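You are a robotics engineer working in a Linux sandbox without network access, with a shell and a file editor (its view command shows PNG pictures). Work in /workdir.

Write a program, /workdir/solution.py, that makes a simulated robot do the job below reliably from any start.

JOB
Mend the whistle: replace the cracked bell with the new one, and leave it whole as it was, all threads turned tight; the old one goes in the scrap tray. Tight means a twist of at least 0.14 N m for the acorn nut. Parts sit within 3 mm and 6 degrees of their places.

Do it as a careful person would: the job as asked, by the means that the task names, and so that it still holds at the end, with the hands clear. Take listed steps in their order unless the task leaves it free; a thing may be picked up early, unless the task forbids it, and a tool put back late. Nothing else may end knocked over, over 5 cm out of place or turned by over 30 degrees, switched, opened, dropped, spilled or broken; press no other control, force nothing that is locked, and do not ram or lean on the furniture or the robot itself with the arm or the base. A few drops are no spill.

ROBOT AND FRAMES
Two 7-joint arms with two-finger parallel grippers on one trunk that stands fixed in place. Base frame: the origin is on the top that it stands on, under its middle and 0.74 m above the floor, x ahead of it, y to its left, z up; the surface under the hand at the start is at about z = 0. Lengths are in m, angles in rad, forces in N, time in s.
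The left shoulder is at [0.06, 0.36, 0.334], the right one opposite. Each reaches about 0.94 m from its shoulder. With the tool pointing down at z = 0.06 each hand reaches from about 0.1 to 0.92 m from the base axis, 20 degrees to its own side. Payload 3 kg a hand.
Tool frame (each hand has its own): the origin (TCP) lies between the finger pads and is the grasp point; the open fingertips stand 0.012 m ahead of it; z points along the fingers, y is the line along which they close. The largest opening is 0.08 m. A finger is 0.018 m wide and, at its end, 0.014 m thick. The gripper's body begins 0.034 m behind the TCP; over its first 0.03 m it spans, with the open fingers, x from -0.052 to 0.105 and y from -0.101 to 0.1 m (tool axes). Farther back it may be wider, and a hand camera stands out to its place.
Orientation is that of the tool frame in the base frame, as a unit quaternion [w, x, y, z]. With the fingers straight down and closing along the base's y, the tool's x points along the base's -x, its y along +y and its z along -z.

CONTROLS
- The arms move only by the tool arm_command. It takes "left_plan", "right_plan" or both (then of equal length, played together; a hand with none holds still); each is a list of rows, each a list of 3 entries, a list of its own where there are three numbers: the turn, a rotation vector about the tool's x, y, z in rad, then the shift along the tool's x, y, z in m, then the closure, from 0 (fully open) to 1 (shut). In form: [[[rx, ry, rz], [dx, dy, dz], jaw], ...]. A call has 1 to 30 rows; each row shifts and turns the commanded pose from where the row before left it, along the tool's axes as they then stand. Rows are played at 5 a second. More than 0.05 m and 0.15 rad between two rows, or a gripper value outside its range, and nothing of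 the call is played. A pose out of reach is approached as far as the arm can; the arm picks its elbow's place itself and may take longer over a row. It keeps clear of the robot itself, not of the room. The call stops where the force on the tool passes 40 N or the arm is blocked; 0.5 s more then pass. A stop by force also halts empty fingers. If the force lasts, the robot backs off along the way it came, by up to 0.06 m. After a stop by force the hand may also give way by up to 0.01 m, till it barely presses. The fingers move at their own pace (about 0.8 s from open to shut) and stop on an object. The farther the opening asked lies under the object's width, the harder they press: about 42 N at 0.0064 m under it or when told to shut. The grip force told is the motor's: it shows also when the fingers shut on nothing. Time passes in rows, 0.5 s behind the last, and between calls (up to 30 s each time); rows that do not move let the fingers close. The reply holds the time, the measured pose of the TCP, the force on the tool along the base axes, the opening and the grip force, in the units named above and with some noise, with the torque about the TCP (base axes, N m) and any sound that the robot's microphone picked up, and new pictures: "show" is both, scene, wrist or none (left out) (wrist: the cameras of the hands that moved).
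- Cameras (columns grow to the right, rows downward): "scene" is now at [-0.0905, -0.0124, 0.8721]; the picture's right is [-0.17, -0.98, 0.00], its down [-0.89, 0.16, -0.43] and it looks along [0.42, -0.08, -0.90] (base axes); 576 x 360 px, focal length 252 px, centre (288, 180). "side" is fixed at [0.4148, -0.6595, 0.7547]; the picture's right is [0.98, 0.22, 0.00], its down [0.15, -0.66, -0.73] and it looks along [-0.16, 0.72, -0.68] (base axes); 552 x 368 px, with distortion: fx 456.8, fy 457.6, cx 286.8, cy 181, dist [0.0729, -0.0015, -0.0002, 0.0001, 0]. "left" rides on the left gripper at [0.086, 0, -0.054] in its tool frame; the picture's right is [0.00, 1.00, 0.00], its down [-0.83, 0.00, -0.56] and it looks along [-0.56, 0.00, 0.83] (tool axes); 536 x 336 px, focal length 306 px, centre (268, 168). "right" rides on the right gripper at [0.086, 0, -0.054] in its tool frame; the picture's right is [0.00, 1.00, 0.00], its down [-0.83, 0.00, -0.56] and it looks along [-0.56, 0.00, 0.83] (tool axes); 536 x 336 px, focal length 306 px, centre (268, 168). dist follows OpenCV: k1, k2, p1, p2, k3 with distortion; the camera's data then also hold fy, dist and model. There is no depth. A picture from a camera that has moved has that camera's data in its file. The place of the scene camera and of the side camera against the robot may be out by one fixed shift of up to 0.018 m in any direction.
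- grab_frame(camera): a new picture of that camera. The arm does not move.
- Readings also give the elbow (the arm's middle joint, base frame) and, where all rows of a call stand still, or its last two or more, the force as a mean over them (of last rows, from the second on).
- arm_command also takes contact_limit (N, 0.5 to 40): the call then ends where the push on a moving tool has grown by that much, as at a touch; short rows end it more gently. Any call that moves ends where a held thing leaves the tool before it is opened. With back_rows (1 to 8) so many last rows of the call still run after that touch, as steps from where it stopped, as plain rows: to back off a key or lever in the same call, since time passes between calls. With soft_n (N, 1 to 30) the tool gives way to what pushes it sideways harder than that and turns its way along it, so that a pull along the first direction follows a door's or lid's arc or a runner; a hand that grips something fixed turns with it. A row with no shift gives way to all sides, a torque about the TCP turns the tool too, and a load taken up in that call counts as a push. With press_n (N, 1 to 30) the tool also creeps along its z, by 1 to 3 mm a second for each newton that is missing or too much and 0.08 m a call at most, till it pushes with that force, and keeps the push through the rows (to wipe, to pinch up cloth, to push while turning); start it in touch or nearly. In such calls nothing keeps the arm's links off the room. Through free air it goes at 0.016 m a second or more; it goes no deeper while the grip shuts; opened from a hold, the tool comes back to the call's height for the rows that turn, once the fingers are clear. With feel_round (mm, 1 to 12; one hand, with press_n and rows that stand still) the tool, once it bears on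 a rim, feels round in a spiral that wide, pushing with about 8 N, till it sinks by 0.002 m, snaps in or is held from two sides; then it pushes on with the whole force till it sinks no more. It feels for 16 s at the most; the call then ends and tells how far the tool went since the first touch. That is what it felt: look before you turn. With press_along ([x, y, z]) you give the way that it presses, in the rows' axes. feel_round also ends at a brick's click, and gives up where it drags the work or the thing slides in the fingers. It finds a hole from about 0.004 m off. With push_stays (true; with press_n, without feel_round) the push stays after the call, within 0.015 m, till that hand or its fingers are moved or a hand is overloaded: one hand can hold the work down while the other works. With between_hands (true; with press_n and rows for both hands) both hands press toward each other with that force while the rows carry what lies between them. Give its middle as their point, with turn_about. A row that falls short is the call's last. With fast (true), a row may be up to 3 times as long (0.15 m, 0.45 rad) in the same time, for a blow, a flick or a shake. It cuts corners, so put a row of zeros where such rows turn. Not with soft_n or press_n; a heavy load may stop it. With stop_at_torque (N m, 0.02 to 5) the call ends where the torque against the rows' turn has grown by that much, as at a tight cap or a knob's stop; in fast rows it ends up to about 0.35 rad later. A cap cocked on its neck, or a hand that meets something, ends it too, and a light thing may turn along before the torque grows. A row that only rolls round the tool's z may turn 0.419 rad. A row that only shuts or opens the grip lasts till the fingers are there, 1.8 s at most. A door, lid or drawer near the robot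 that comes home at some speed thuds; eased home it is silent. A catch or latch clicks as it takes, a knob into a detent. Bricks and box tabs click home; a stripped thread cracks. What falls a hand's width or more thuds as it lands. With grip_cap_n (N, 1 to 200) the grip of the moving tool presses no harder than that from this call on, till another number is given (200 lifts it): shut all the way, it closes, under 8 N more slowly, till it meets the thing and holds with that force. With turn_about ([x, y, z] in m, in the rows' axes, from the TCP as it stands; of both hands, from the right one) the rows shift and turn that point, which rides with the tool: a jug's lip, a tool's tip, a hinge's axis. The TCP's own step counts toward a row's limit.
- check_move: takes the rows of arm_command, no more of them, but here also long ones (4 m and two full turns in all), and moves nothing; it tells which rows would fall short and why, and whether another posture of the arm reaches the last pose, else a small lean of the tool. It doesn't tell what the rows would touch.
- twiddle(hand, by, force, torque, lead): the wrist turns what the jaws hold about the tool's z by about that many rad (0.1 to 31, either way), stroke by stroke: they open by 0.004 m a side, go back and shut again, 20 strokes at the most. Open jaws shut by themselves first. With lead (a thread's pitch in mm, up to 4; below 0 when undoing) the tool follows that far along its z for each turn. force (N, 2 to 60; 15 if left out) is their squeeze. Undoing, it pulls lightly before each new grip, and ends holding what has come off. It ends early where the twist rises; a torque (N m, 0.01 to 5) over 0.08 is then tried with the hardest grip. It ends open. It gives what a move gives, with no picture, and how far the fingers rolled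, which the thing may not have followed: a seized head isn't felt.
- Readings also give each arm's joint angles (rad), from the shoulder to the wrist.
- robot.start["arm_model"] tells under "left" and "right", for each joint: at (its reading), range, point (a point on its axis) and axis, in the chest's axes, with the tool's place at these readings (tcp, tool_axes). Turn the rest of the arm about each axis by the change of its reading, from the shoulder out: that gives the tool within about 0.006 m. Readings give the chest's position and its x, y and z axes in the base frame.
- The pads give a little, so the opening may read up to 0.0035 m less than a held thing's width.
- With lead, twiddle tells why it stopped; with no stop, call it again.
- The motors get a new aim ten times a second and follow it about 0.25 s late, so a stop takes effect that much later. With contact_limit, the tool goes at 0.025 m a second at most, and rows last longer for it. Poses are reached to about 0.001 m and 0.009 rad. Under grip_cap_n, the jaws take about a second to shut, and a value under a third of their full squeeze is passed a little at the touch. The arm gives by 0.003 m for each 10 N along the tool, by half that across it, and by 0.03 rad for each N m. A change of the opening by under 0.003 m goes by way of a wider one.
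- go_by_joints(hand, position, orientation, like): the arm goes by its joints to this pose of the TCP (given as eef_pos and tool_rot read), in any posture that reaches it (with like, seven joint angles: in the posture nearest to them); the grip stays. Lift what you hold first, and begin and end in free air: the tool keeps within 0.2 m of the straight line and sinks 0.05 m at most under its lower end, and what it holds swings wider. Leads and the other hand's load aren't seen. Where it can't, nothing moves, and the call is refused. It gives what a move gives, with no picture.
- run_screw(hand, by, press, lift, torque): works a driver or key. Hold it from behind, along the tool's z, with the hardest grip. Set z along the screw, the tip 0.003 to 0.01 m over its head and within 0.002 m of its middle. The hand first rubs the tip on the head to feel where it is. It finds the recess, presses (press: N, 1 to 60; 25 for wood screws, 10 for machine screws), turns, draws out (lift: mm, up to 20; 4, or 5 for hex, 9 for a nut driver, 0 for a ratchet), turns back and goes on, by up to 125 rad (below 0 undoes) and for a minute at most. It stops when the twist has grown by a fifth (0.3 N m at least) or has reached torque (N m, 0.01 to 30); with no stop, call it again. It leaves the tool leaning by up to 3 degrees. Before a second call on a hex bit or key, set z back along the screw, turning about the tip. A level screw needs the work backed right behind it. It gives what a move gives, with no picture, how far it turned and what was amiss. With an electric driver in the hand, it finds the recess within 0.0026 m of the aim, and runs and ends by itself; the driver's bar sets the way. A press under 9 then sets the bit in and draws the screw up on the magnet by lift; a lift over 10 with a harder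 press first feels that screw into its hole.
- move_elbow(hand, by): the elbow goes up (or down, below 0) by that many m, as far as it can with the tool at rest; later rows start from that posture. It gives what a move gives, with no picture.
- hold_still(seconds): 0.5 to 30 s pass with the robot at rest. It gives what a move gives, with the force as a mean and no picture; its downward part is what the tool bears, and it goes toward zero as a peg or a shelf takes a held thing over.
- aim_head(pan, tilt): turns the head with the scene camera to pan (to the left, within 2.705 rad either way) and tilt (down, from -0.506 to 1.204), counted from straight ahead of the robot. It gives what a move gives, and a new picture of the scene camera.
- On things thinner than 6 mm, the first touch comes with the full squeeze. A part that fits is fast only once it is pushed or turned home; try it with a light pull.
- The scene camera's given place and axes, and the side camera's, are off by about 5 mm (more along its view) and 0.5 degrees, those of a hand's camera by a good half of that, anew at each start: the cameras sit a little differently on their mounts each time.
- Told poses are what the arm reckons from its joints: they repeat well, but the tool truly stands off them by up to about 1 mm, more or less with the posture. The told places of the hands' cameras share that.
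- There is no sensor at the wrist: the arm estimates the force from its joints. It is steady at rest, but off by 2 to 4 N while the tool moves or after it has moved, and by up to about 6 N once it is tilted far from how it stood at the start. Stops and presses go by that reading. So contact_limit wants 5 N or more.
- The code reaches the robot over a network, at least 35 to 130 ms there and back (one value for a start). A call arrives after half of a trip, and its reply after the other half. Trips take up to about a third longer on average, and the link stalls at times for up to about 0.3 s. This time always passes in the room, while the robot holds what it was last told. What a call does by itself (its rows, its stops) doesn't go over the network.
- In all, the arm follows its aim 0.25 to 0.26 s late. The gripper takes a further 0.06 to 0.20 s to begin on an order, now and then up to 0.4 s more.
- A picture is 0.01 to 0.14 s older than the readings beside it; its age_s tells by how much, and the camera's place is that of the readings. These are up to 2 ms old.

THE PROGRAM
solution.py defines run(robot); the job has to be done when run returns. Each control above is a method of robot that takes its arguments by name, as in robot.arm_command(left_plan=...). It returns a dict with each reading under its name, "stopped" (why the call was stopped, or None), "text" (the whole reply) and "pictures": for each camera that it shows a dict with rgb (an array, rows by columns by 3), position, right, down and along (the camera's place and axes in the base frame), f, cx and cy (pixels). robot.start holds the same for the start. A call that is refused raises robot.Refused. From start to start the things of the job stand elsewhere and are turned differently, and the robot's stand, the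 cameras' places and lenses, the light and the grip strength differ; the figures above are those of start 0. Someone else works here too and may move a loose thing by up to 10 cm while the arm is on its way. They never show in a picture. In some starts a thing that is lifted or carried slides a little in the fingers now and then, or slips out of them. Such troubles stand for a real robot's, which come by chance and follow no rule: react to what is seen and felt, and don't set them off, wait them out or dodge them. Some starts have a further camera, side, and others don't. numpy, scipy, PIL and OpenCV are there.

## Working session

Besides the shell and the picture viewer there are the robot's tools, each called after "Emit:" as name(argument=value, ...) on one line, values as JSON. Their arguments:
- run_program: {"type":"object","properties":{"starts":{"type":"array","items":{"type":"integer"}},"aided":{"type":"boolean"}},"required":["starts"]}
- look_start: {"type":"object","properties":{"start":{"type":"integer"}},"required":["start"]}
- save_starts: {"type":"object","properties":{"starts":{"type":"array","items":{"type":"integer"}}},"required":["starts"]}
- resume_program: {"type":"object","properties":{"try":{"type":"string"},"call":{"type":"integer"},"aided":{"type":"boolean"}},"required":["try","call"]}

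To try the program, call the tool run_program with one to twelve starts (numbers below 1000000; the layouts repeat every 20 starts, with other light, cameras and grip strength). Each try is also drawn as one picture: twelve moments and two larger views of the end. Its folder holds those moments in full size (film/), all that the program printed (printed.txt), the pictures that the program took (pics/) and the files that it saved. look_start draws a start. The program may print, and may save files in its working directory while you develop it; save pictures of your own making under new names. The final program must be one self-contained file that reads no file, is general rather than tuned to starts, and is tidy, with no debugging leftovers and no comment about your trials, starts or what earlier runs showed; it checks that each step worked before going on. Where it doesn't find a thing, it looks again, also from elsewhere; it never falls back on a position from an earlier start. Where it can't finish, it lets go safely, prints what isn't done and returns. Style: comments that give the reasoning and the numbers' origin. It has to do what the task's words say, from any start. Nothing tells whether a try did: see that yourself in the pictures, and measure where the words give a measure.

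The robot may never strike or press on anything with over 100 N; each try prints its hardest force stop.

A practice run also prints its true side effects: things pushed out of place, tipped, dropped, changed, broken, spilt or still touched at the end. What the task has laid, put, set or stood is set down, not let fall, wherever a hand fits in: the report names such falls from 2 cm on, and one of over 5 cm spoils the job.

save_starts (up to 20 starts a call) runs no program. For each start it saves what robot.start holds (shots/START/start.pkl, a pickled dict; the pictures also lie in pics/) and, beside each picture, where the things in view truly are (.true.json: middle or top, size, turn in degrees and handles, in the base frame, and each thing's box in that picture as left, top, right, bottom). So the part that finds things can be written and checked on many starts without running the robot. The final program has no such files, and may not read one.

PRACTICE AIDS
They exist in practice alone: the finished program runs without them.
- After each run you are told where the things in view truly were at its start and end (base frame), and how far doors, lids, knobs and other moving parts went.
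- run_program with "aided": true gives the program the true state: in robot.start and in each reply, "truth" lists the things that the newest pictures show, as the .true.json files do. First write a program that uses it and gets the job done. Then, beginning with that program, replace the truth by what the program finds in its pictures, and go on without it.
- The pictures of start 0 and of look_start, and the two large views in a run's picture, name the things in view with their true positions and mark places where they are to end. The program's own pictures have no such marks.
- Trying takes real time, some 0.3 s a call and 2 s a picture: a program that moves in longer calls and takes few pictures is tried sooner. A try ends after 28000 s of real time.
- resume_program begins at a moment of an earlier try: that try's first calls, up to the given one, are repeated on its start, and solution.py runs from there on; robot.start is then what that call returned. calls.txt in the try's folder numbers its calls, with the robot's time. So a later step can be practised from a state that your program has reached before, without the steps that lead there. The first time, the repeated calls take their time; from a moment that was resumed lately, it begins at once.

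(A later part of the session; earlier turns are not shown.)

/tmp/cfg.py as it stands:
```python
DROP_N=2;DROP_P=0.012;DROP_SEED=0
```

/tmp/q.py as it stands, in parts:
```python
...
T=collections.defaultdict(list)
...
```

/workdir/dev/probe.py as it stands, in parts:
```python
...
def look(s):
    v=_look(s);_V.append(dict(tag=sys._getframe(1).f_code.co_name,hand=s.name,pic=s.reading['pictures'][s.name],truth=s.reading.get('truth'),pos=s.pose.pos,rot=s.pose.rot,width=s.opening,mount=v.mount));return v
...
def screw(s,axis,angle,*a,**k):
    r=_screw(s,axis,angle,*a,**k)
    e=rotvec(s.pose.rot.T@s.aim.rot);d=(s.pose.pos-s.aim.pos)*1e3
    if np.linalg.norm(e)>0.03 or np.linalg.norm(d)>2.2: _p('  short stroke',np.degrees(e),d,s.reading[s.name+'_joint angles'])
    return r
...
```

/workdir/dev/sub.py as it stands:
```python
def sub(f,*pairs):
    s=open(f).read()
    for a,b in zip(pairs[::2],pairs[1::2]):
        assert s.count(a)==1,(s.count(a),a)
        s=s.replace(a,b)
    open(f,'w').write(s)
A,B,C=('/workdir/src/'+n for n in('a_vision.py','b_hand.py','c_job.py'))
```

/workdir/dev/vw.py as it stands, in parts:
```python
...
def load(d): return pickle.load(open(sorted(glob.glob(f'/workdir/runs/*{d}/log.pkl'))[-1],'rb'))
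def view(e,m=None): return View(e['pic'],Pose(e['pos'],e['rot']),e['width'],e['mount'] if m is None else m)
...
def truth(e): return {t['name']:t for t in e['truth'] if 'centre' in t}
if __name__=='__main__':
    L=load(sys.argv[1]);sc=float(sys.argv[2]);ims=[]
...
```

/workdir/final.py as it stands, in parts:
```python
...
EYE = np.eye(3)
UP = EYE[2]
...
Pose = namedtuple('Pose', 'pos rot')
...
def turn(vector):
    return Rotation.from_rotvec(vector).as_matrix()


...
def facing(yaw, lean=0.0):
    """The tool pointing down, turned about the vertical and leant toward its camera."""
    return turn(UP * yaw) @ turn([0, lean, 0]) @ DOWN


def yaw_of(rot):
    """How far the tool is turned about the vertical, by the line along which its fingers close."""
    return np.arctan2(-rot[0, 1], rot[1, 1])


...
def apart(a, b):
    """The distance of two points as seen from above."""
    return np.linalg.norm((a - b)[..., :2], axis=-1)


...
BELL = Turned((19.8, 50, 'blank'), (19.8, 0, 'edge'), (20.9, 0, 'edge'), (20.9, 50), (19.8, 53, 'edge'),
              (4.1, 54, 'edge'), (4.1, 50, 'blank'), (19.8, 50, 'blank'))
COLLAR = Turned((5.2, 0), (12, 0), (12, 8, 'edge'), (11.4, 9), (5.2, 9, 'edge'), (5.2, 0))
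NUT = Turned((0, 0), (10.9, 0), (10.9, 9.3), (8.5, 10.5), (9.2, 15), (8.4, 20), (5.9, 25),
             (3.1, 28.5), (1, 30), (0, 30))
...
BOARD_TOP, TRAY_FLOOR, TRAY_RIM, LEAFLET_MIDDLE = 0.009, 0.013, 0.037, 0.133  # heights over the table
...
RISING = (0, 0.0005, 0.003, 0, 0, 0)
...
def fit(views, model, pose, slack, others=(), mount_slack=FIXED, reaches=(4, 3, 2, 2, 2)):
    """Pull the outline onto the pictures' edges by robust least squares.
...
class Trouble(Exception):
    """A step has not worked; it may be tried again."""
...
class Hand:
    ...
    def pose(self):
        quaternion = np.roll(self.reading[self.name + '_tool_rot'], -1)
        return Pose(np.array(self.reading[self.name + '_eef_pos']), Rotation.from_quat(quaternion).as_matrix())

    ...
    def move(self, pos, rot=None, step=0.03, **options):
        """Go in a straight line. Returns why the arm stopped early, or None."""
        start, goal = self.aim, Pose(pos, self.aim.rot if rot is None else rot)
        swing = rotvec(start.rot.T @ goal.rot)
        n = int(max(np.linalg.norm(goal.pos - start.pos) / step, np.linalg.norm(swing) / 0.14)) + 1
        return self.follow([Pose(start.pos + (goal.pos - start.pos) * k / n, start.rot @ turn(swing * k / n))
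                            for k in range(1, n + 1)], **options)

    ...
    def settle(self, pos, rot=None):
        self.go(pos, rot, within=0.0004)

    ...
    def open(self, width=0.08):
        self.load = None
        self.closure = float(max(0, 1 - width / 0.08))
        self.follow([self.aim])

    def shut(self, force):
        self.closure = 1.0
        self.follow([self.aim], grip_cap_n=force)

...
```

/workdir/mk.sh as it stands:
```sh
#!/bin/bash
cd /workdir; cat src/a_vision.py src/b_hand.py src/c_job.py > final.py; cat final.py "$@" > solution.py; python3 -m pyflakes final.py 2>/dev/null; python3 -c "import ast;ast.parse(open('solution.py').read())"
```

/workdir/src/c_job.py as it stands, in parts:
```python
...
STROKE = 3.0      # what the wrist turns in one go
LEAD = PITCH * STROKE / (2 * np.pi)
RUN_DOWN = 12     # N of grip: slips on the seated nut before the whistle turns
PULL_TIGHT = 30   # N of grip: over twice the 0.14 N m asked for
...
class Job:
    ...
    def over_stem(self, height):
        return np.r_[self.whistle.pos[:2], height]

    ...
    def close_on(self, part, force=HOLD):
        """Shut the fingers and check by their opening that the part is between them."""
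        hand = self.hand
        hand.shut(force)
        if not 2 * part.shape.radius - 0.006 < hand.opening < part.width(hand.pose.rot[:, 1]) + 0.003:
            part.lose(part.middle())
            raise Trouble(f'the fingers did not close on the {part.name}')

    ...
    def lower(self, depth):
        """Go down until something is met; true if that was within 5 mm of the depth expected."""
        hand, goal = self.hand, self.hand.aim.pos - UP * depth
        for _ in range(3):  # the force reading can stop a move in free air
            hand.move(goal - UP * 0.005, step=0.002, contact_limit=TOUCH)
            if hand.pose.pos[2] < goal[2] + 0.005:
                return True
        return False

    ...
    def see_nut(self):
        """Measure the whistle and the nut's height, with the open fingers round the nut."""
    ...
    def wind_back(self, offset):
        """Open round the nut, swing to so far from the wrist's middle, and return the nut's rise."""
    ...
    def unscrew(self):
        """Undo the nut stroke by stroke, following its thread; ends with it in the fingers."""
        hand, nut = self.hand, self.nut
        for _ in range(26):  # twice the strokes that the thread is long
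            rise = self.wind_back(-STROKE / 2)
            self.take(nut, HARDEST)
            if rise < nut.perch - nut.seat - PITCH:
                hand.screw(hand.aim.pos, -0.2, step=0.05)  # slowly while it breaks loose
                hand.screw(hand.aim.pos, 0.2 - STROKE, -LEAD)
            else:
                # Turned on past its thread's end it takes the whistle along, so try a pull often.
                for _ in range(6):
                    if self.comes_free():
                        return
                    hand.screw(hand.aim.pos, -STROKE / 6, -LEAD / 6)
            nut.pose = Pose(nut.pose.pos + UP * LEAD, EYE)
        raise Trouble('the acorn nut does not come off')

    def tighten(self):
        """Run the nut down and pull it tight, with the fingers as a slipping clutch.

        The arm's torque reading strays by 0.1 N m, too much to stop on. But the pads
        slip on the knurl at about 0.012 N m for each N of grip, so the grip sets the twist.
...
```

```bash
cd /workdir && cat > /tmp/mkexp.py <<'E'
import sys;sys.path.insert(0,'/workdir/dev')
from vw import *
L=load(sys.argv[1]);e=[x for x in L if x['tag']=='see_nut'][-7];s=[x for x in L if 'state' in x][-1]['state']
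print("_MOUNT=np.array(%r);_HAND=%r"%(e['mount'].tolist(),e['hand']))
E
python3 /tmp/mkexp.py 049_start144 > /tmp/cfg.py; cat > dev/slip.py <<'E'
def run(robot):
    j=Job(robot);h=j.hand=j.hands[_HAND=='left'];h.mount=_MOUNT;h.closure=1-h.opening/.08
    h.aim=Pose(h.pose.pos,facing(yaw_of(h.pose.rot)))
    j.whistle=Pose(np.r_[h.pose.pos[:2],BOARD_TOP],EYE);j.stack=list(j.mended)
    for p in j.stack: p.pose=Pose(j.whistle.pos+UP*p.seat,EYE)
    j.home=j.whistle.pos;j.wind_back(1.5)
    for F,step in EXP:
        out=[]
        for d in ((0,0),(.7,0),(0,.7),(-.7,0),(0,-.7),(0,0)):
            w=j.whistle.pos;y0=_T['whistle body']['yaw'];n0=_T['acorn nut']['yaw']-y0
            h.settle(np.r_[w[:2]+np.array(d)/1e3,h.aim.pos[2]]);h.shut(F);f=h.reading[h.name+'_finger_force'];o=h.opening
            h.screw(h.aim.pos,3.0,0,step=step);j.home=w*0+w
            hm=j.home;j.home=None
            h.open(0.034);h.screw(h.aim.pos,h.yaw-h.middle-1.5,step=.4);j.see_nut();j.home=j.whistle.pos
            out.append('%s f%.0f o%.1f turn %.0f rel %.0f %s'%(d,f,o*1e3,(_T['whistle body']['yaw']-y0+180)%360-180,(_T['acorn nut']['yaw']-_T['whistle body']['yaw']-n0+180)%360-180,(j.whistle.pos-w)[:2]*1e3))
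            if apart(j.whistle.pos,w)>.001: j.wind_back(1.5)
        print(F,step,*out,sep='\n   ')
E
echo "EXP=[(6,.3),(8,.3),(12,.3),(12,.14)]" >> /tmp/cfg.py; ./mk.sh dev/probe.py /tmp/cfg.py dev/slip.py
```

```text
(no output)
```

Emit:
resume_program(try="049_start144", call=549, aided=true)

```text
start 144: the program crashed; ended at 813 s after 39 calls; force stops 0; side effects: wh collar is still touched; wh acorn is still touched; picture: runs/050_start144/film.png
truly, at the start (base frame, m): new bell middle [0.369, 0.185, 0.036], turned -175.0 degrees; lock collar middle [0.36, 0.02, 0.147], turned -90.0 degrees; acorn nut middle [0.36, 0.02, 0.167], turned -90.0 degrees; cracked bell middle [0.36, 0.02, 0.116], turned -90.0 degrees; scrap tray top [0.35, -0.13, 0.013], turned 90.0 degrees; leaflet middle [0.58, 0.047, 0.133], turned -94.0 degrees; scrap tray middle [0.35, -0.13, 0.023], turned -90.0 degrees
truly, at the end (base frame, m): new bell middle [0.354, 0.0, 0.123], turned 138.0 degrees; lock collar middle [0.357, -0.005, 0.154], turned -22.0 degrees; acorn nut middle [0.359, -0.008, 0.173], turned 5.0 degrees; cracked bell middle [0.349, -0.128, 0.04], turned -67.0 degrees; scrap tray top [0.35, -0.13, 0.013], turned 90.0 degrees; whistle body middle [0.351, 0.004, 0.092], turned -114.0 degrees; whistle board middle [0.35, 0.02, 0.005], turned -90.0 degrees; scrap tray middle [0.35, -0.13, 0.023], turned -90.0 degrees; leaflet middle [0.58, 0.047, 0.133], turned -94.0 degrees
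Traceback (most recent call last):
  File "solution.py", line 1680, in run
    h.open(0.034);h.screw(h.aim.pos,h.yaw-h.middle-1.5,step=.4);j.see_nut();j.home=j.whistle.pos
                                                                ~~~~~~~~~^^
  File "solution.py", line 1381, in see_nut
    self.see_whistle(view, self.nut)
    ~~~~~~~~~~~~~~~~^^^^^^^^^^^^^^^^
  File "solution.py", line 829, in see_whistle
    raise Trouble('the whistle is not where it was')
<run_path>.Trouble: the whistle is not where it was
```

```bash
cd /workdir && cat runs/050_start144/dbg.txt | cut -c1-200; python3 dev/vw.py 050_start144 0.75 0 1 2 3 4 2>&1 | tail -1; tail -22 runs/050_start144/calls.txt
```

```text
0 wind_back right
762    fit #0 see_whistle whistle body q 0.65 [358.5  16.8  84.2] err [-0.5 -1.2 -0.8] tilt 0/0
762    fit #0 see_nut acorn nut q 0.85 [358.6  17.8 167.5] err [-0.4 -1.2  0.5] tilt 0/0
765   rise 0.22 rel 167.0 body 0.0 [-0.3 -1.6]
777    fit #1 see_whistle whistle body q 0.69 [358.7  16.6  84.2] err [-0.3 -0.4 -0.8] tilt 0/0
777    fit #1 see_nut acorn nut q 0.85 [358.8  17.7 167.4] err [-0.2 -0.3  0.4] tilt 0/0
788    fit #2 see_whistle whistle body q 0.67 [358.7  16.3  84.2] err [-0.3 -0.7 -0.8] tilt 0/0
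788    fit #2 see_nut acorn nut q 0.84 [358.8  17.4 167.5] err [-0.2 -0.6  0.5] tilt 0/0
800    fit #3 see_whistle whistle body q 0.69 [358.6  15.4  84.2] err [-0.4 -1.6 -0.8] tilt 0/0
800    fit #3 see_nut acorn nut q 0.83 [358.6  16.5 167.4] err [-0.4 -0.5  0.4] tilt 0/0
808   short stroke [-0.3 -0.  -0.2] [-1.9 -1.   0.4] [0.534, 0.079, 0.365, 2.466, -0.047, 0.607, 1.639]
812   short stroke [-0.1 -0.5  0.3] [-0.9  3.1  6.6] [0.36, 0.079, 0.543, 2.454, -0.084, 0.623, -1.337]
813    fit #4 see_whistle whistle body q 0.26 [349.7   3.   84.2] err [-1.3 -1.  -7.8] tilt 0/11
IndexError: list index out of range
567 779.5 s arm_command
568 781.4 s arm_command
569 784.2 s arm_command
570 785.3 s arm_command
571 787.5 s arm_command
572 788.3 s arm_command
573 789.4 s arm_command
574 790.2 s arm_command
575 791.0 s arm_command
576 793.0 s arm_command
577 795.9 s arm_command
578 796.9 s arm_command
579 799.2 s arm_command
580 800.0 s arm_command
581 801.0 s arm_command
582 801.9 s arm_command
583 802.7 s arm_command
584 804.8 s arm_command
585 807.6 s arm_command
586 809.5 s arm_command
587 811.7 s arm_command
588 812.6 s arm_command
```

View /workdir/runs/050_start144/film.png

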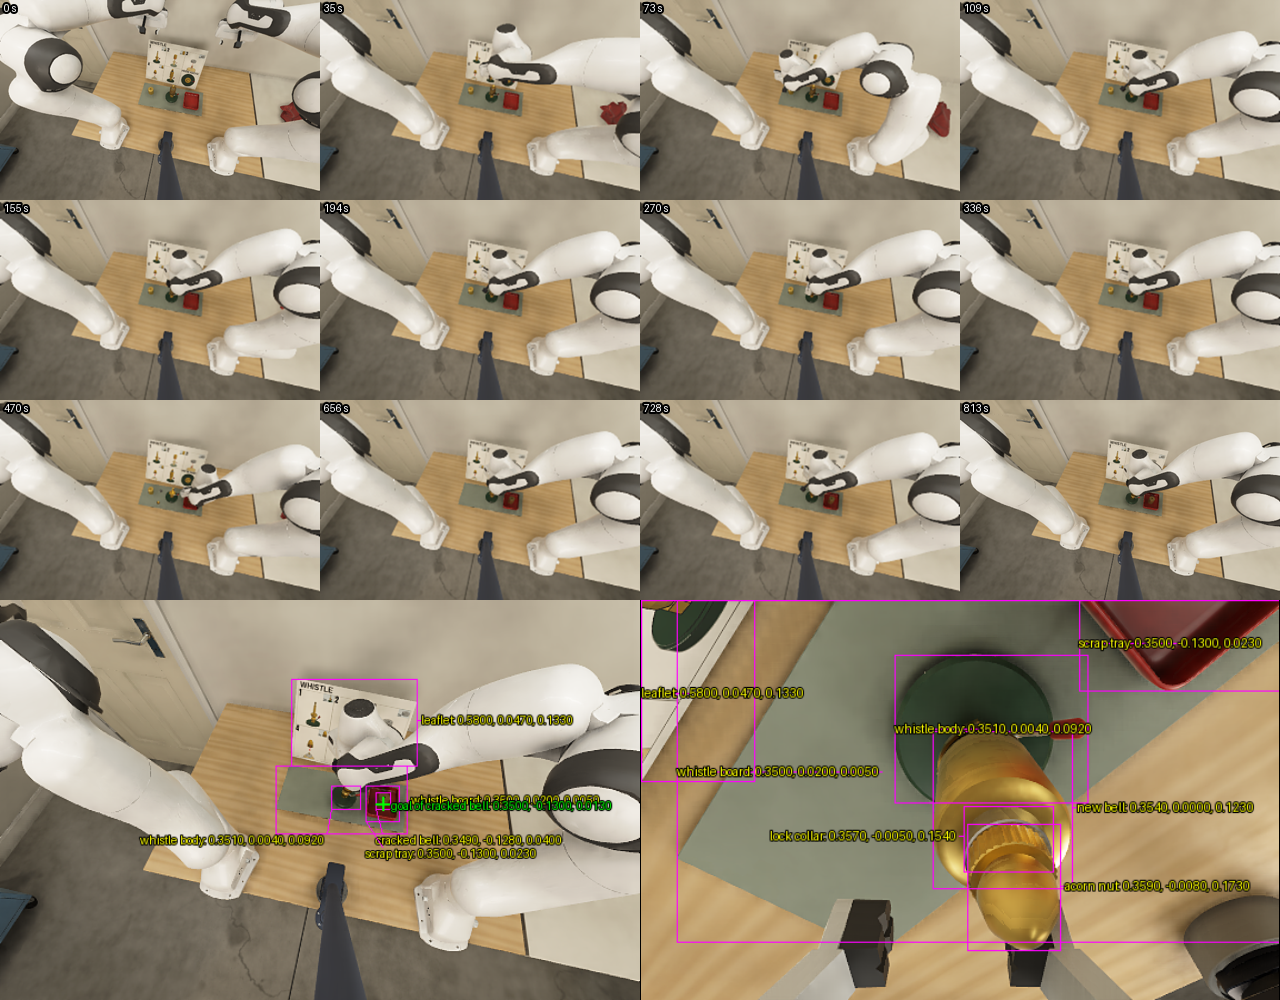

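```bash
cd /workdir && cat > dev/slip.py <<'E'
def run(robot):
    j=Job(robot);h=j.hand=j.hands[_HAND=='left'];h.mount=_MOUNT;h.closure=1-h.opening/.08
    h.aim=Pose(h.pose.pos,facing(yaw_of(h.pose.rot)))
    j.whistle=Pose(np.r_[h.pose.pos[:2],BOARD_TOP],EYE);j.stack=list(j.mended)
    for p in j.stack: p.pose=Pose(j.whistle.pos+UP*p.seat,EYE)
    j.home=j.whistle.pos;j.wind_back(1.5)
    for F,step,up in EXP:
        print('F',F,'step',step,'up',up)
        for d in ((0,0),(.7,0),(0,.7),(-.7,0),(0,-.7),(0,0)):
            w=j.whistle.pos;y0=_T['whistle body']['yaw'];n0=_T['acorn nut']['yaw']-y0
            h.settle(np.r_[w[:2]+np.array(d)/1e3,j.nut.pose.pos[2]+.0132+up/1e3]);h.shut(F);f=h.reading[h.name+'_finger_force'];o=h.opening;m0=h.reading[h.name+'_moment'][2]
            h.screw(h.aim.pos,3.0,0,step=step);e=(h.pose.pos-h.aim.pos)*1e3;fo=h.reading[h.name+'_force'];m=h.reading[h.name+'_moment'][2];o2=h.opening
            h.look();t=dict(_T['whistle body'])
            h.open(0.034);h.look();t2=dict(_T['whistle body']);h.screw(h.aim.pos,h.yaw-h.middle-1.5,step=.4);j.see_nut();j.home=j.whistle.pos
            print('  %s f%.0f o%.1f/%.1f m %.2f %.2f e%s F%s tilt %s/%s turn %.0f/%.0f rel %.0f %s'%(d,f,o*1e3,o2*1e3,m0,m,e,fo,t['tilt'],t2['tilt'],t['yaw']-y0,_T['whistle body']['yaw']-y0,(_T['acorn nut']['yaw']-_T['whistle body']['yaw']-n0+180)%360-180,(j.whistle.pos-w)[:2]*1e3),flush=True)
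            if apart(j.whistle.pos,w)>.001: j.wind_back(1.5)
E
python3 /tmp/mkexp.py 049_start144 > /tmp/cfg.py; echo "EXP=[(12,.3,2.5),(6,.3,2.5),(12,.3,2.5),(12,.3,0),(6,.3,0)]" >> /tmp/cfg.py; ./mk.sh dev/probe.py /tmp/cfg.py dev/slip.py
```

```text
(no output)
```

Emit:
resume_program(try="049_start144", call=549, aided=true)

```text
start 144: the program ran to its end; ended at 1257 s after 398 calls; force stops 0; side effects: wh body was pushed out of place; picture: runs/051_start144/film.png
truly, at the start (base frame, m): new bell middle [0.369, 0.185, 0.036], turned -175.0 degrees; lock collar middle [0.36, 0.02, 0.147], turned -90.0 degrees; acorn nut middle [0.36, 0.02, 0.167], turned -90.0 degrees; cracked bell middle [0.36, 0.02, 0.116], turned -90.0 degrees; scrap tray top [0.35, -0.13, 0.013], turned 90.0 degrees; leaflet middle [0.58, 0.047, 0.133], turned -94.0 degrees; scrap tray middle [0.35, -0.13, 0.023], turned -90.0 degrees
truly, at the end (base frame, m): new bell middle [0.27, 0.007, 0.116], turned -58.0 degrees; lock collar middle [0.27, 0.007, 0.147], turned 140.0 degrees; acorn nut middle [0.269, 0.007, 0.167], turned 160.0 degrees; whistle body middle [0.27, 0.008, 0.085], turned 51.0 degrees; whistle board middle [0.349, 0.02, 0.005], turned -90.0 degrees; scrap tray middle [0.349, -0.13, 0.023], turned -90.0 degrees; leaflet middle [0.58, 0.047, 0.133], turned -94.0 degrees
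f5 o21.4/21.6 m -0.03 0.01 e[-0.5 -0.6 -0.8] F[-2.0, -4.6, 2.0] tilt 1/0 turn 353/353 rel -1 [-4.4 -1.8]
  (-0.7, 0) f4 o21.8/21.4 m -0.06 0.16 e[0.3 0.3 0.6] F[0.5, 3.1, 0.1] tilt 0/0 turn -2/-2 rel 1 [-0.2 -1.3]
  (0, -0.7) f4 o21.8/21.4 m -0.11 -0.03 e[0.5 1.1 0.6] F[0.3, 2.9, 3.1] tilt 0/0 turn -1/-1 rel -1 [ 0.4 -0.8]
  (0, 0) f5 o21.6/21.6 m 0.05 0.04 e[0.1 0.3 0.1] F[0.1, 3.7, 0.5] tilt 0/0 turn -1/-1 rel 0 [ 0.1 -0.7]
F 12 step 0.3 up 2.5
  (0, 0) f11 o21.2/21.2 m 0.04 0.06 e[-1.  -0.8  1.6] F[-5.0, -4.4, 5.6] tilt 1/0 turn -18/-17 rel 0 [-9.9  2.6]
  (0.7, 0) f12 o21.6/21.2 m 0.12 -0.04 e[0.6 0.  1. ] F[1.1, 2.5, 0.3] tilt 0/0 turn -1/-1 rel 0 [ 0.2 -0.2]
  (0, 0.7) f12 o21.6/21.2 m 0.13 -0.06 e[-1.7 -0.  -0.2] F[-1.9, -1.4, 1.3] tilt 0/0 turn -23/-22 rel -1 [-8.9  5.9]
  (-0.7, 0) f12 o21.2/7.0 m 0.08 0.10 e[ 0.7 -0.5  2.2] F[0.4, -6.3, 7.9] tilt 4/6 turn -28/-26 rel 1 [-9.8 -1.9]
  (0, -0.7) f12 o21.6/21.2 m 0.16 -0.02 e[0.7 0.5 0.6] F[-0.2, 0.7, 3.9] tilt 0/0 turn -1/-1 rel -1 [-0.3 -0.3]
  (0, 0) f12 o21.4/21.2 m 0.11 0.22 e[0.1 0.2 0.7] F[0.9, 0.8, 1.2] tilt 0/0 turn -1/-1 rel 0 [ 0.1 -0.2]
F 12 step 0.3 up 0
  (0, 0) f11 o21.4/21.2 m 0.02 0.05 e[-0.1 -0.1 -0.7] F[-2.4, -2.9, 2.1] tilt 0/0 turn -2/-2 rel 0 [-0.8 -0.1]
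  (0.7, 0) f11 o21.4/21.2 m 0.21 0.01 e[-0.1 -0.3  0.4] F[1.0, 0.5, 0.1] tilt 0/0 turn -2/-2 rel 0 [ 0.2 -0.5]
  (0, 0.7) f12 o21.2/21.4 m 0.09 -0.01 e[-0.  -0.8 -0.2] F[-0.7, -5.1, 0.9] tilt 0/0 turn -2/-2 rel -1 [-1.1  0.4]
  (-0.7, 0) f12 o21.2/21.6 m 0.01 0.14 e[-1.8 -0.6 -0.9] F[-5.1, -3.3, 2.5] tilt 0/0 turn -28/-28 rel 0 [-7.1  2.5]
  (0, -0.7) f11 o21.6/21.4 m 0.06 -0.01 e[0.2 0.8 0.8] F[0.2, 0.3, 1.8] tilt 0/0 turn -3/-3 rel 0 [ 0.8 -1.2]
  (0, 0) f12 o21.6/21.4 m 0.14 0.02 e[-0.1  0.4 -0.3] F[-0.9, 0.8, 0.4] tilt 0/0 turn -2/-2 rel 0 [ 0.4 -0.7]
F 6 step 0.3 up 0
  (0, 0) f5 o21.8/21.4 m 0.01 0.12 e[-0.2  0.8  0.6] F[-1.3, 3.0, 0.4] tilt 0/0 turn -1/-1 rel 0 [ 1.  -0.6]
  (0.7, 0) f6 o21.8/21.4 m 0.05 0.03 e[-0.4  0.2 -0.1] F[-0.8, -0.6, 1.1] tilt 0/0 turn -1/-1 rel 0 [ 0.  -0.4]
  (0, 0.7) f5 o21.8/21.6 m -0.09 0.05 e[-0.3 -0.8 -0. ] F[-2.6, -5.6, 3.2] tilt 0/0 turn -3/-3 rel 0 [-1.7 -0.9]
  (-0.7, 0) f5 o21.8/21.8 m 0.02 0.12 e[-1.3 -0.5 -0. ] F[-2.3, -5.3, 2.0] tilt 1/0 turn -8/-8 rel 0 [-4.7 -1.9]
  (0, -0.7) f5 o21.4/21.8 m -0.01 -0.01 e[0.8 0.6 0.3] F[0.2, -1.1, 0.7] tilt 0/0 turn -1/-1 rel 0 [ 0.2 -0.2]
  (0, 0) f6 o21.4/21.8 m 0.08 0.10 e[ 0.6  0.5 -0. ] F[-0.7, -0.4, 0.1] tilt 0/0 turn -1/-1 rel 0 [ 0.5 -0.4]
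```

```bash
cd /workdir && head -12 runs/051_start144/printed.txt
```

```text
F 12 step 0.3 up 2.5
  (0, 0) f12 o21.2/21.1 m -0.07 0.01 e[0.2 1.  0.4] F[0.3, 3.1, 3.7] tilt 0/0 turn -1/-1 rel -50 [-0.  -0.2]
  (0.7, 0) f12 o21.2/21.2 m 0.13 -0.04 e[0.6 0.5 0.2] F[-0.4, 0.8, 1.2] tilt 0/0 turn -2/-2 rel -1 [ 0.8 -1. ]
  (0, 0.7) f11 o21.2/21.1 m -0.01 -0.01 e[-0.8 -1.2  1.2] F[-3.0, -5.1, 4.8] tilt 1/0 turn -21/-20 rel -2 [-10.6   2.4]
  (-0.7, 0) f11 o21.4/20.9 m -0.09 0.02 e[ 0.5 -0.2  1.7] F[-3.7, -6.3, 6.7] tilt 1/0 turn -21/-20 rel -2 [-10.1   2.1]
  (0, -0.7) f11 o21.1/0.0 m 0.11 0.09 e[ 0.8 -0.7  1.5] F[1.1, -7.2, 4.9] tilt 4/7 turn -21/-23 rel 1 [-8.2 -6.4]
  (0, 0) f11 o21.2/18.2 m 0.05 0.14 e[ 0.8 -0.7  3.8] F[-0.4, -6.5, 8.3] tilt 4/0 turn -20/-19 rel 0 [-11.2  -1.5]
F 6 step 0.3 up 2.5
  (0, 0) f5 o21.4/21.8 m 0.00 0.00 e[-0.1  0.4  0.2] F[-0.7, -1.5, 1.3] tilt 0/0 turn -1/-1 rel -1 [-0.1 -0.9]
  (0.7, 0) f6 o21.4/21.6 m 0.07 0.08 e[ 0.4  0.1 -0.1] F[-1.4, 0.4, 0.7] tilt 0/0 turn -1/-1 rel 1 [-0.  -0.4]
  (0, 0.7) f5 o21.4/21.6 m -0.03 0.01 e[-0.5 -0.6 -0.8] F[-2.0, -4.6, 2.0] tilt 1/0 turn 353/353 rel -1 [-4.4 -1.8]
  (-0.7, 0) f4 o21.8/21.4 m -0.06 0.16 e[0.3 0.3 0.6] F[0.5, 3.1, 0.1] tilt 0/0 turn -2/-2 rel 1 [-0.2 -1.3]
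```

```bash
cd /workdir && cat > dev/rise.py <<'E'
import sys;sys.path.insert(0,'/workdir/dev')
from vw import *
import re,multiprocessing as mp
cv2.setNumThreads(1)
def data(f):
    L=pickle.load(open(f.replace('dbg.txt','log.pkl'),'rb'));T=open(f).read().split('\n');k=max([i for i,l in enumerate(T) if ' tighten' in l],default=0)
    if not k: return []
    R=[];cur=None
    for l in T[k:]:
        m=re.search(r'fit #(\d+) see_nut acorn nut q \S+ \[(.*?)\]',l)
        if m: cur=int(m[1]),np.array(m[2].split(),float)/1e3
        if ' rise ' in l: R.append((cur,float(l.split()[2]),float(l.split()[4])))
    adv=(-np.diff([r[2] for r in R])+20)%360-20;true=np.r_[np.cumsum(adv[::-1])[::-1],0]/360*1.25
    return [(L[c[0]],c[1],r,t) for (c,r,_),t in zip(R,true)][-9:]
def go(f):
    out=[]
    for e,c,r,t in data(f):
        v=view(e);W=Pose(np.r_[c[:2],BOARD_TOP],EYE);rot=turn(UP*yaw_of(e['rot']))
        P={n:([(s,0.0)],Pose(W.pos+UP*z,rot)) for n,s,z in(('nut',NUT,.1433+r/1e3),('collar',COLLAR,.1344),('bell',BELL,.08))}
        z={}
        for n in P:
            p,q=fit([v],*P[n],RISING,[P[m] for m in P if m!=n]);z[n]=(p.pos[2]-P[n][1].pos[2])*1e3,q
        out.append((t,r-t,r+z['nut'][0]-z['collar'][0]-t,r+z['nut'][0]-z['bell'][0]-t,z['collar'][1],z['bell'][1]))
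    return f.split('/')[-2],np.array(out)
if __name__=='__main__':
    with mp.Pool(2) as p: R=[r for r in p.map(go,sorted(glob.glob('/workdir/runs/04[389]*/dbg.txt')),1) if len(r[1])]
    for n,a in R: print(n[4:],a[:,1],a[:,2])
    A=np.vstack([a for n,a in R]);print(A.mean(0),A.std(0),A.min(0),A.max(0))
E
time python3 dev/rise.py
```

```text
start100 [-0.22 -0.19 -0.14 -0.07 -0.13 -0.29 -0.21 -0.22 -0.19] [-0.33 -0.29 -0.23 -0.13 -0.17 -0.25 -0.27 -0.12 -0.04]
start101 [-0.01  0.03  0.18  0.1   0.14  0.16  0.22  0.08  0.27] [-0.35 -0.27 -0.15 -0.07 -0.06  0.19  0.3   0.25  0.33]
start102 [-0.02  0.07  0.09  0.06  0.05  0.01 -0.1  -0.19 -0.13] [ 0.01  0.12  0.13  0.13  0.09 -0.2  -0.24 -0.3  -0.31]
start103 [-0.26 -0.11 -0.11  0.01 -0.06 -0.01  0.03 -0.09  0.09] [-0.67 -0.58 -0.43 -0.34 -0.38 -0.23 -0.2  -0.27 -0.13]
start104 [-0.12 -0.08 -0.05  0.04 -0.23 -0.22 -0.07 -0.05 -0.13] [-0.15 -0.14 -0.06  0.05 -0.19 -0.43 -0.05 -0.02 -0.15]
start105 [-0.22 -0.12 -0.14 -0.08 -0.15  0.13  0.21  0.16  0.26] [-0.47 -0.37 -0.29 -0.24 -0.23  0.11  0.09  0.1   0.21]
start106 [ 0.19  0.08  0.08  0.11  0.14  0.15  0.16  0.19 -0.42] [ 0.05  0.05  0.04  0.06  0.09  0.13  0.12  0.1  -0.31]
start107 [-0.05 -0.08 -0.05 -0.09  0.15  0.01  0.14  0.08  0.05] [-0.5  -0.4  -0.32 -0.24 -0.19 -0.06  0.01 -0.02  0.05]
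start108 [ 0.03  0.05  0.02  0.08 -0.02  0.2   0.12  0.27  0.09] [0.21 0.24 0.22 0.3  0.3  0.1  0.08 0.17 0.02]
start109 [-0.33 -0.4  -0.31 -0.41 -0.52 -0.02  0.13  0.04  0.11] [-0.23 -0.29 -0.16 -0.3  -0.29  0.22  0.32  0.23  0.24]
start130 [ 0.01 -0.07 -0.35 -0.22 -0.18 -0.22 -0.17 -0.23 -0.15] [-0.   -0.16 -0.46 -0.4  -0.23 -0.34 -0.3  -0.25 -0.36]
start133 [-0.35 -0.22 -0.25 -0.37 -0.32 -0.32 -0.02  0.12 -0.13] [-0.37 -0.31 -0.34 -0.44 -0.45 -0.36 -0.05  0.04 -0.19]
start134 [-0.2  -0.08 -0.44 -0.13 -0.31 -0.41 -0.2  -0.4  -0.02] [ 0.11  0.1   0.07  0.1   0.04 -0.3  -0.27 -0.3  -0.06]
start135 [ 0.17  0.3   0.13  0.1   0.2   0.05  0.07 -0.02  0.02] [ 0.22  0.31  0.03  0.07  0.12 -0.12 -0.08 -0.15 -0.05]
start136 [-0.73 -0.71 -0.59 -0.48 -0.3  -0.49 -0.4  -0.43 -0.31] [-0.71 -0.68 -0.55 -0.38 -0.38 -0.81 -0.67 -0.63 -0.6 ]
start137 [-0.02  0.11  0.07 -0.33 -0.45 -0.15 -0.05 -0.22 -0.01] [ 0.05  0.12  0.2  -0.32 -0.43 -0.04  0.02 -0.4   0.07]
start138 [-0.47 -0.37 -0.33 -0.31 -0.28 -0.34 -0.36 -0.29 -0.3 ] [-0.58 -0.54 -0.52 -0.44 -0.47 -0.45 -0.34 -0.38 -0.33]
start144 [-0.14  0.07  0.08  0.12  0.11  0.16  0.05  0.04  0.18] [-0.27 -0.15 -0.08 -0.27 -0.14  0.24  0.11  0.11  0.22]
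start145 [-0.2  -0.07 -0.11 -0.07 -0.19  0.01  0.09  0.01  0.13] [-0.74 -0.71 -0.64 -0.51 -0.58 -0.14 -0.09 -0.15  0.04]
start147 [-0.19 -0.05  0.05 -0.03 -0.06 -0.07 -0.01 -0.05  0.04] [-0.23 -0.15 -0.05 -0.03 -0.08 -0.1  -0.04 -0.11 -0.01]
start151 [0.17 0.27 0.31 0.21 0.33 0.19 0.25 0.18 0.15] [-0.22 -0.05 -0.05 -0.03  0.02 -0.31 -0.34 -0.37 -0.37]
start152 [ 0.02  0.11 -0.06  0.12  0.11 -0.53 -0.35 -0.37 -0.18] [-0.12 -0.14 -0.17 -0.02 -0.02 -0.42 -0.18 -0.41 -0.27]
start153 [-0.2  -0.21 -0.23 -0.14 -0.03 -0.61 -0.45 -0.64 -0.43] [-0.27 -0.25 -0.26 -0.16 -0.08 -0.44 -0.43 -0.49 -0.23]
start154 [-0.29 -0.38 -0.25 -0.24 -0.14 -0.02  0.02  0.07 -0.04] [-0.6  -0.65 -0.51 -0.44 -0.31 -0.17 -0.14 -0.12 -0.13]
start155 [-0.01  0.16  0.05  0.18  0.13  0.01  0.03  0.2   0.05] [-0.65 -0.48 -0.48 -0.33 -0.39 -0.28 -0.28 -0.2  -0.17]
start156 [-0.07  0.07 -0.04 -0.    0.05  0.21  0.16  0.23  0.19] [-0.2  -0.05 -0.09  0.    0.    0.12  0.12  0.16  0.1 ]
start157 [-0.12  0.04 -0.03 -0.   -0.05  0.26  0.11  0.23  0.22] [-0.17 -0.03 -0.06 -0.01 -0.03  0.25  0.17  0.24  0.22]
start158 [-0.58 -0.49 -0.5  -0.43 -0.52 -0.29 -0.39 -0.49 -0.38] [-0.24 -0.25 -0.19 -0.16 -0.17 -0.34 -0.41 -0.44 -0.36]
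start159 [-0.38 -0.2  -0.21 -0.12 -0.02 -0.27 -0.3  -0.17 -0.15] [-0.09 -0.02 -0.01  0.1   0.18 -0.15 -0.28 -0.22 -0.26]
[ 0.33 -0.09 -0.16  0.05  0.8   0.83] [0.54 0.22 0.24 0.27 0.05 0.04] [ 0.   -0.73 -0.81 -0.72  0.65  0.69] [2.1  0.33 0.33 0.59 0.92 0.91]
real	0m18.760s
user	0m31.897s
sys	0m2.711s
```

```bash
cd /workdir && cat > dev/slip.py <<'E'
def run(robot):
    j=Job(robot);h=j.hand=j.hands[_HAND=='left'];h.mount=_MOUNT;h.closure=1-h.opening/.08
    h.aim=Pose(h.pose.pos,facing(yaw_of(h.pose.rot)))
    j.whistle=Pose(np.r_[h.pose.pos[:2],BOARD_TOP],EYE);j.stack=list(j.mended)
    for p in j.stack: p.pose=Pose(j.whistle.pos+UP*p.seat,EYE)
    j.home=j.whistle.pos;j.wind_back(1.5);h.shut(12);h.screw(h.aim.pos,1.0);j.wind_back(.4)
    for F,ang,step,down in EXP:
        print('F',F,'angle',ang,'step',step,'down',down,end=': ')
        for d in ((0,0),(.7,0),(0,.5),(-.7,0),(0,-.5),(0,0)):
            w=j.whistle.pos;y0=_T['whistle body']['yaw'];n0=_T['acorn nut']['yaw']-y0
            h.settle(np.r_[w[:2]+h.aim.rot[:2,:2]@d/1e3,j.nut.pose.pos[2]+.0132]);h.shut(F)
            if down: h.move(h.aim.pos-UP*down/1e3)
            h.screw(h.aim.pos,ang,0,step=step)
            h.open(0.034);h.screw(h.aim.pos,h.yaw-h.middle-.4,step=.4);h.go(j.over_stem(j.nut.pose.pos[2]+.0132));j.see_nut();j.home=j.whistle.pos
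            print('%.0f/%.0f/%.1f'%((_T['whistle body']['yaw']-y0+180)%360-180,(_T['acorn nut']['yaw']-_T['whistle body']['yaw']-n0+180)%360-180,apart(j.whistle.pos,w)*1e3),end='  ',flush=True)
            if apart(j.whistle.pos,w)>.001: j.wind_back(.4)
        print()
E
python3 /tmp/mkexp.py 049_start144 > /tmp/cfg.py; echo "EXP=[(12,.8,.14,0),(12,.8,.3,0),(8,.8,.14,0),(12,.8,.14,1.5),(12,1.2,.14,0),(30,.5,.05,1.5),(30,.8,.1,1.5),(30,.5,.05,0)]" >> /tmp/cfg.py; ./mk.sh dev/probe.py /tmp/cfg.py dev/slip.py
```

```text
(no output)
```

Emit:
resume_program(try="049_start144", call=549, aided=true)

```text
start 144: the program ran to its end; ended at 1285 s after 459 calls; force stops 0; side effects: none; picture: runs/052_start144/film.png
truly, at the start (base frame, m): new bell middle [0.369, 0.185, 0.036], turned -175.0 degrees; lock collar middle [0.36, 0.02, 0.147], turned -90.0 degrees; acorn nut middle [0.36, 0.02, 0.167], turned -90.0 degrees; cracked bell middle [0.36, 0.02, 0.116], turned -90.0 degrees; scrap tray top [0.35, -0.13, 0.013], turned 90.0 degrees; leaflet middle [0.58, 0.047, 0.133], turned -94.0 degrees; scrap tray middle [0.35, -0.13, 0.023], turned -90.0 degrees
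truly, at the end (base frame, m): new bell middle [0.352, 0.014, 0.116], turned 141.0 degrees; lock collar middle [0.352, 0.015, 0.147], turned -22.0 degrees; acorn nut middle [0.352, 0.015, 0.167], turned -20.0 degrees; cracked bell middle [0.349, -0.128, 0.04], turned -67.0 degrees; scrap tray top [0.349, -0.13, 0.013], turned 90.0 degrees; whistle body middle [0.352, 0.014, 0.085], turned -108.0 degrees; whistle board middle [0.349, 0.02, 0.005], turned -90.0 degrees; scrap tray middle [0.349, -0.13, 0.023], turned -90.0 degrees; leaflet middle [0.58, 0.047, 0.133], turned -94.0 degrees
F 12 angle 0.8 step 0.14 down 0: 0/-1/0.4  0/0/0.1  0/-1/0.2  -2/1/0.7  0/-1/0.1  0/0/0.1  
F 12 angle 0.8 step 0.3 down 0: 0/-1/0.1  0/0/0.3  0/-2/0.1  -1/0/0.6  0/0/0.6  -1/0/0.2  
F 8 angle 0.8 step 0.14 down 0: 0/0/0.1  0/0/0.2  0/0/0.3  0/-1/0.3  0/0/0.1  0/0/0.1  
F 12 angle 0.8 step 0.14 down 1.5: 0/0/0.1  0/-3/0.3  0/-1/0.5  0/-1/0.1  -1/0/0.2  0/0/0.1  
F 12 angle 1.2 step 0.14 down 0: 0/0/0.2  -2/-1/1.3  -1/0/0.9  -1/0/0.5  0/0/0.4  0/0/0.1  
F 30 angle 0.5 step 0.05 down 1.5: -1/0/0.2  0/-1/0.2  0/-1/0.3  0/0/0.3  0/-1/0.1  -1/1/0.3  
F 30 angle 0.8 step 0.1 down 1.5: -1/-16/0.5  0/-2/0.5  -1/1/0.5  0/0/0.1  0/0/0.4  0/-1/0.3  
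F 30 angle 0.5 step 0.05 down 0: -1/1/0.5  0/-1/0.6  -3/1/1.6  0/-1/0.9  -1/0/0.2  0/0/0.1
```

```bash
cd /workdir && python3 - <<'E'
import sys;sys.path.insert(0,'/workdir/dev')
from sub import *
s=open(C).read()
a=s.index("        hand, nut = self.hand, self.nut\n        seated, rises = 0, []");b=s.index("        for _ in range(3):\n            self.wind_back(0.3)")
s=s[:a]+'''        hand, nut = self.hand, self.nut
        # Fingers that slip through a long stroke roll the whistle away on its rim. A picture
        # has the nut up to 0.4 mm too high, so the long strokes end that far over the seat.
        for _ in range(MOST_STROKES):
            rise = self.wind_back(STROKE / 2)
            if rise < LEAD:
                break
            self.close_on(nut)
            sink = min(rise - 0.0004, LEAD)
            hand.screw(hand.aim.pos, STROKE * sink / LEAD, sink)
            nut.pose = Pose(nut.pose.pos - UP * sink, EYE)
        else:
            raise Trouble('the acorn nut does not go down to its seat')
        # It may also have it 0.7 mm too low. Short strokes, well centred, turn off all of that.
        self.home = self.whistle.pos
        for _ in np.arange(0, STROKE * (rise + 0.0007) / LEAD, 0.8):
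            self.wind_back(0.3)
            self.close_on(nut, RUN_DOWN)
            hand.screw(hand.aim.pos, 0.8)
'''+s[b:]
open(C,'w').write(s)
sub(C,"        for _ in range(26):  # twice the strokes that the thread is long\n","        for _ in range(MOST_STROKES):\n",
"RUN_DOWN = 12 ","MOST_STROKES = 26  # twice the strokes that the thread is long\nRUN_DOWN = 12 ")
E
sed -n 3,15p src/c_job.py; ./mk.sh dev/probe.py
```

```text
# ----------------------------------------------------------------------- job

SEEN = 0.5        # fit quality from which a thing counts as seen: a true fit gives 0.6 to 0.9
OVER_STEM = 0.21  # TCP height for a look at the stem: clear of a part perched on its tip
PITCH = 0.00125   # the stem's end is an M8 thread
STROKE = 3.0      # what the wrist turns in one go
LEAD = PITCH * STROKE / (2 * np.pi)
MOST_STROKES = 26  # twice the strokes that the thread is long
RUN_DOWN = 12     # N of grip: slips on the seated nut before the whistle turns
PULL_TIGHT = 30   # N of grip: over twice the 0.14 N m asked for


class Part:
```

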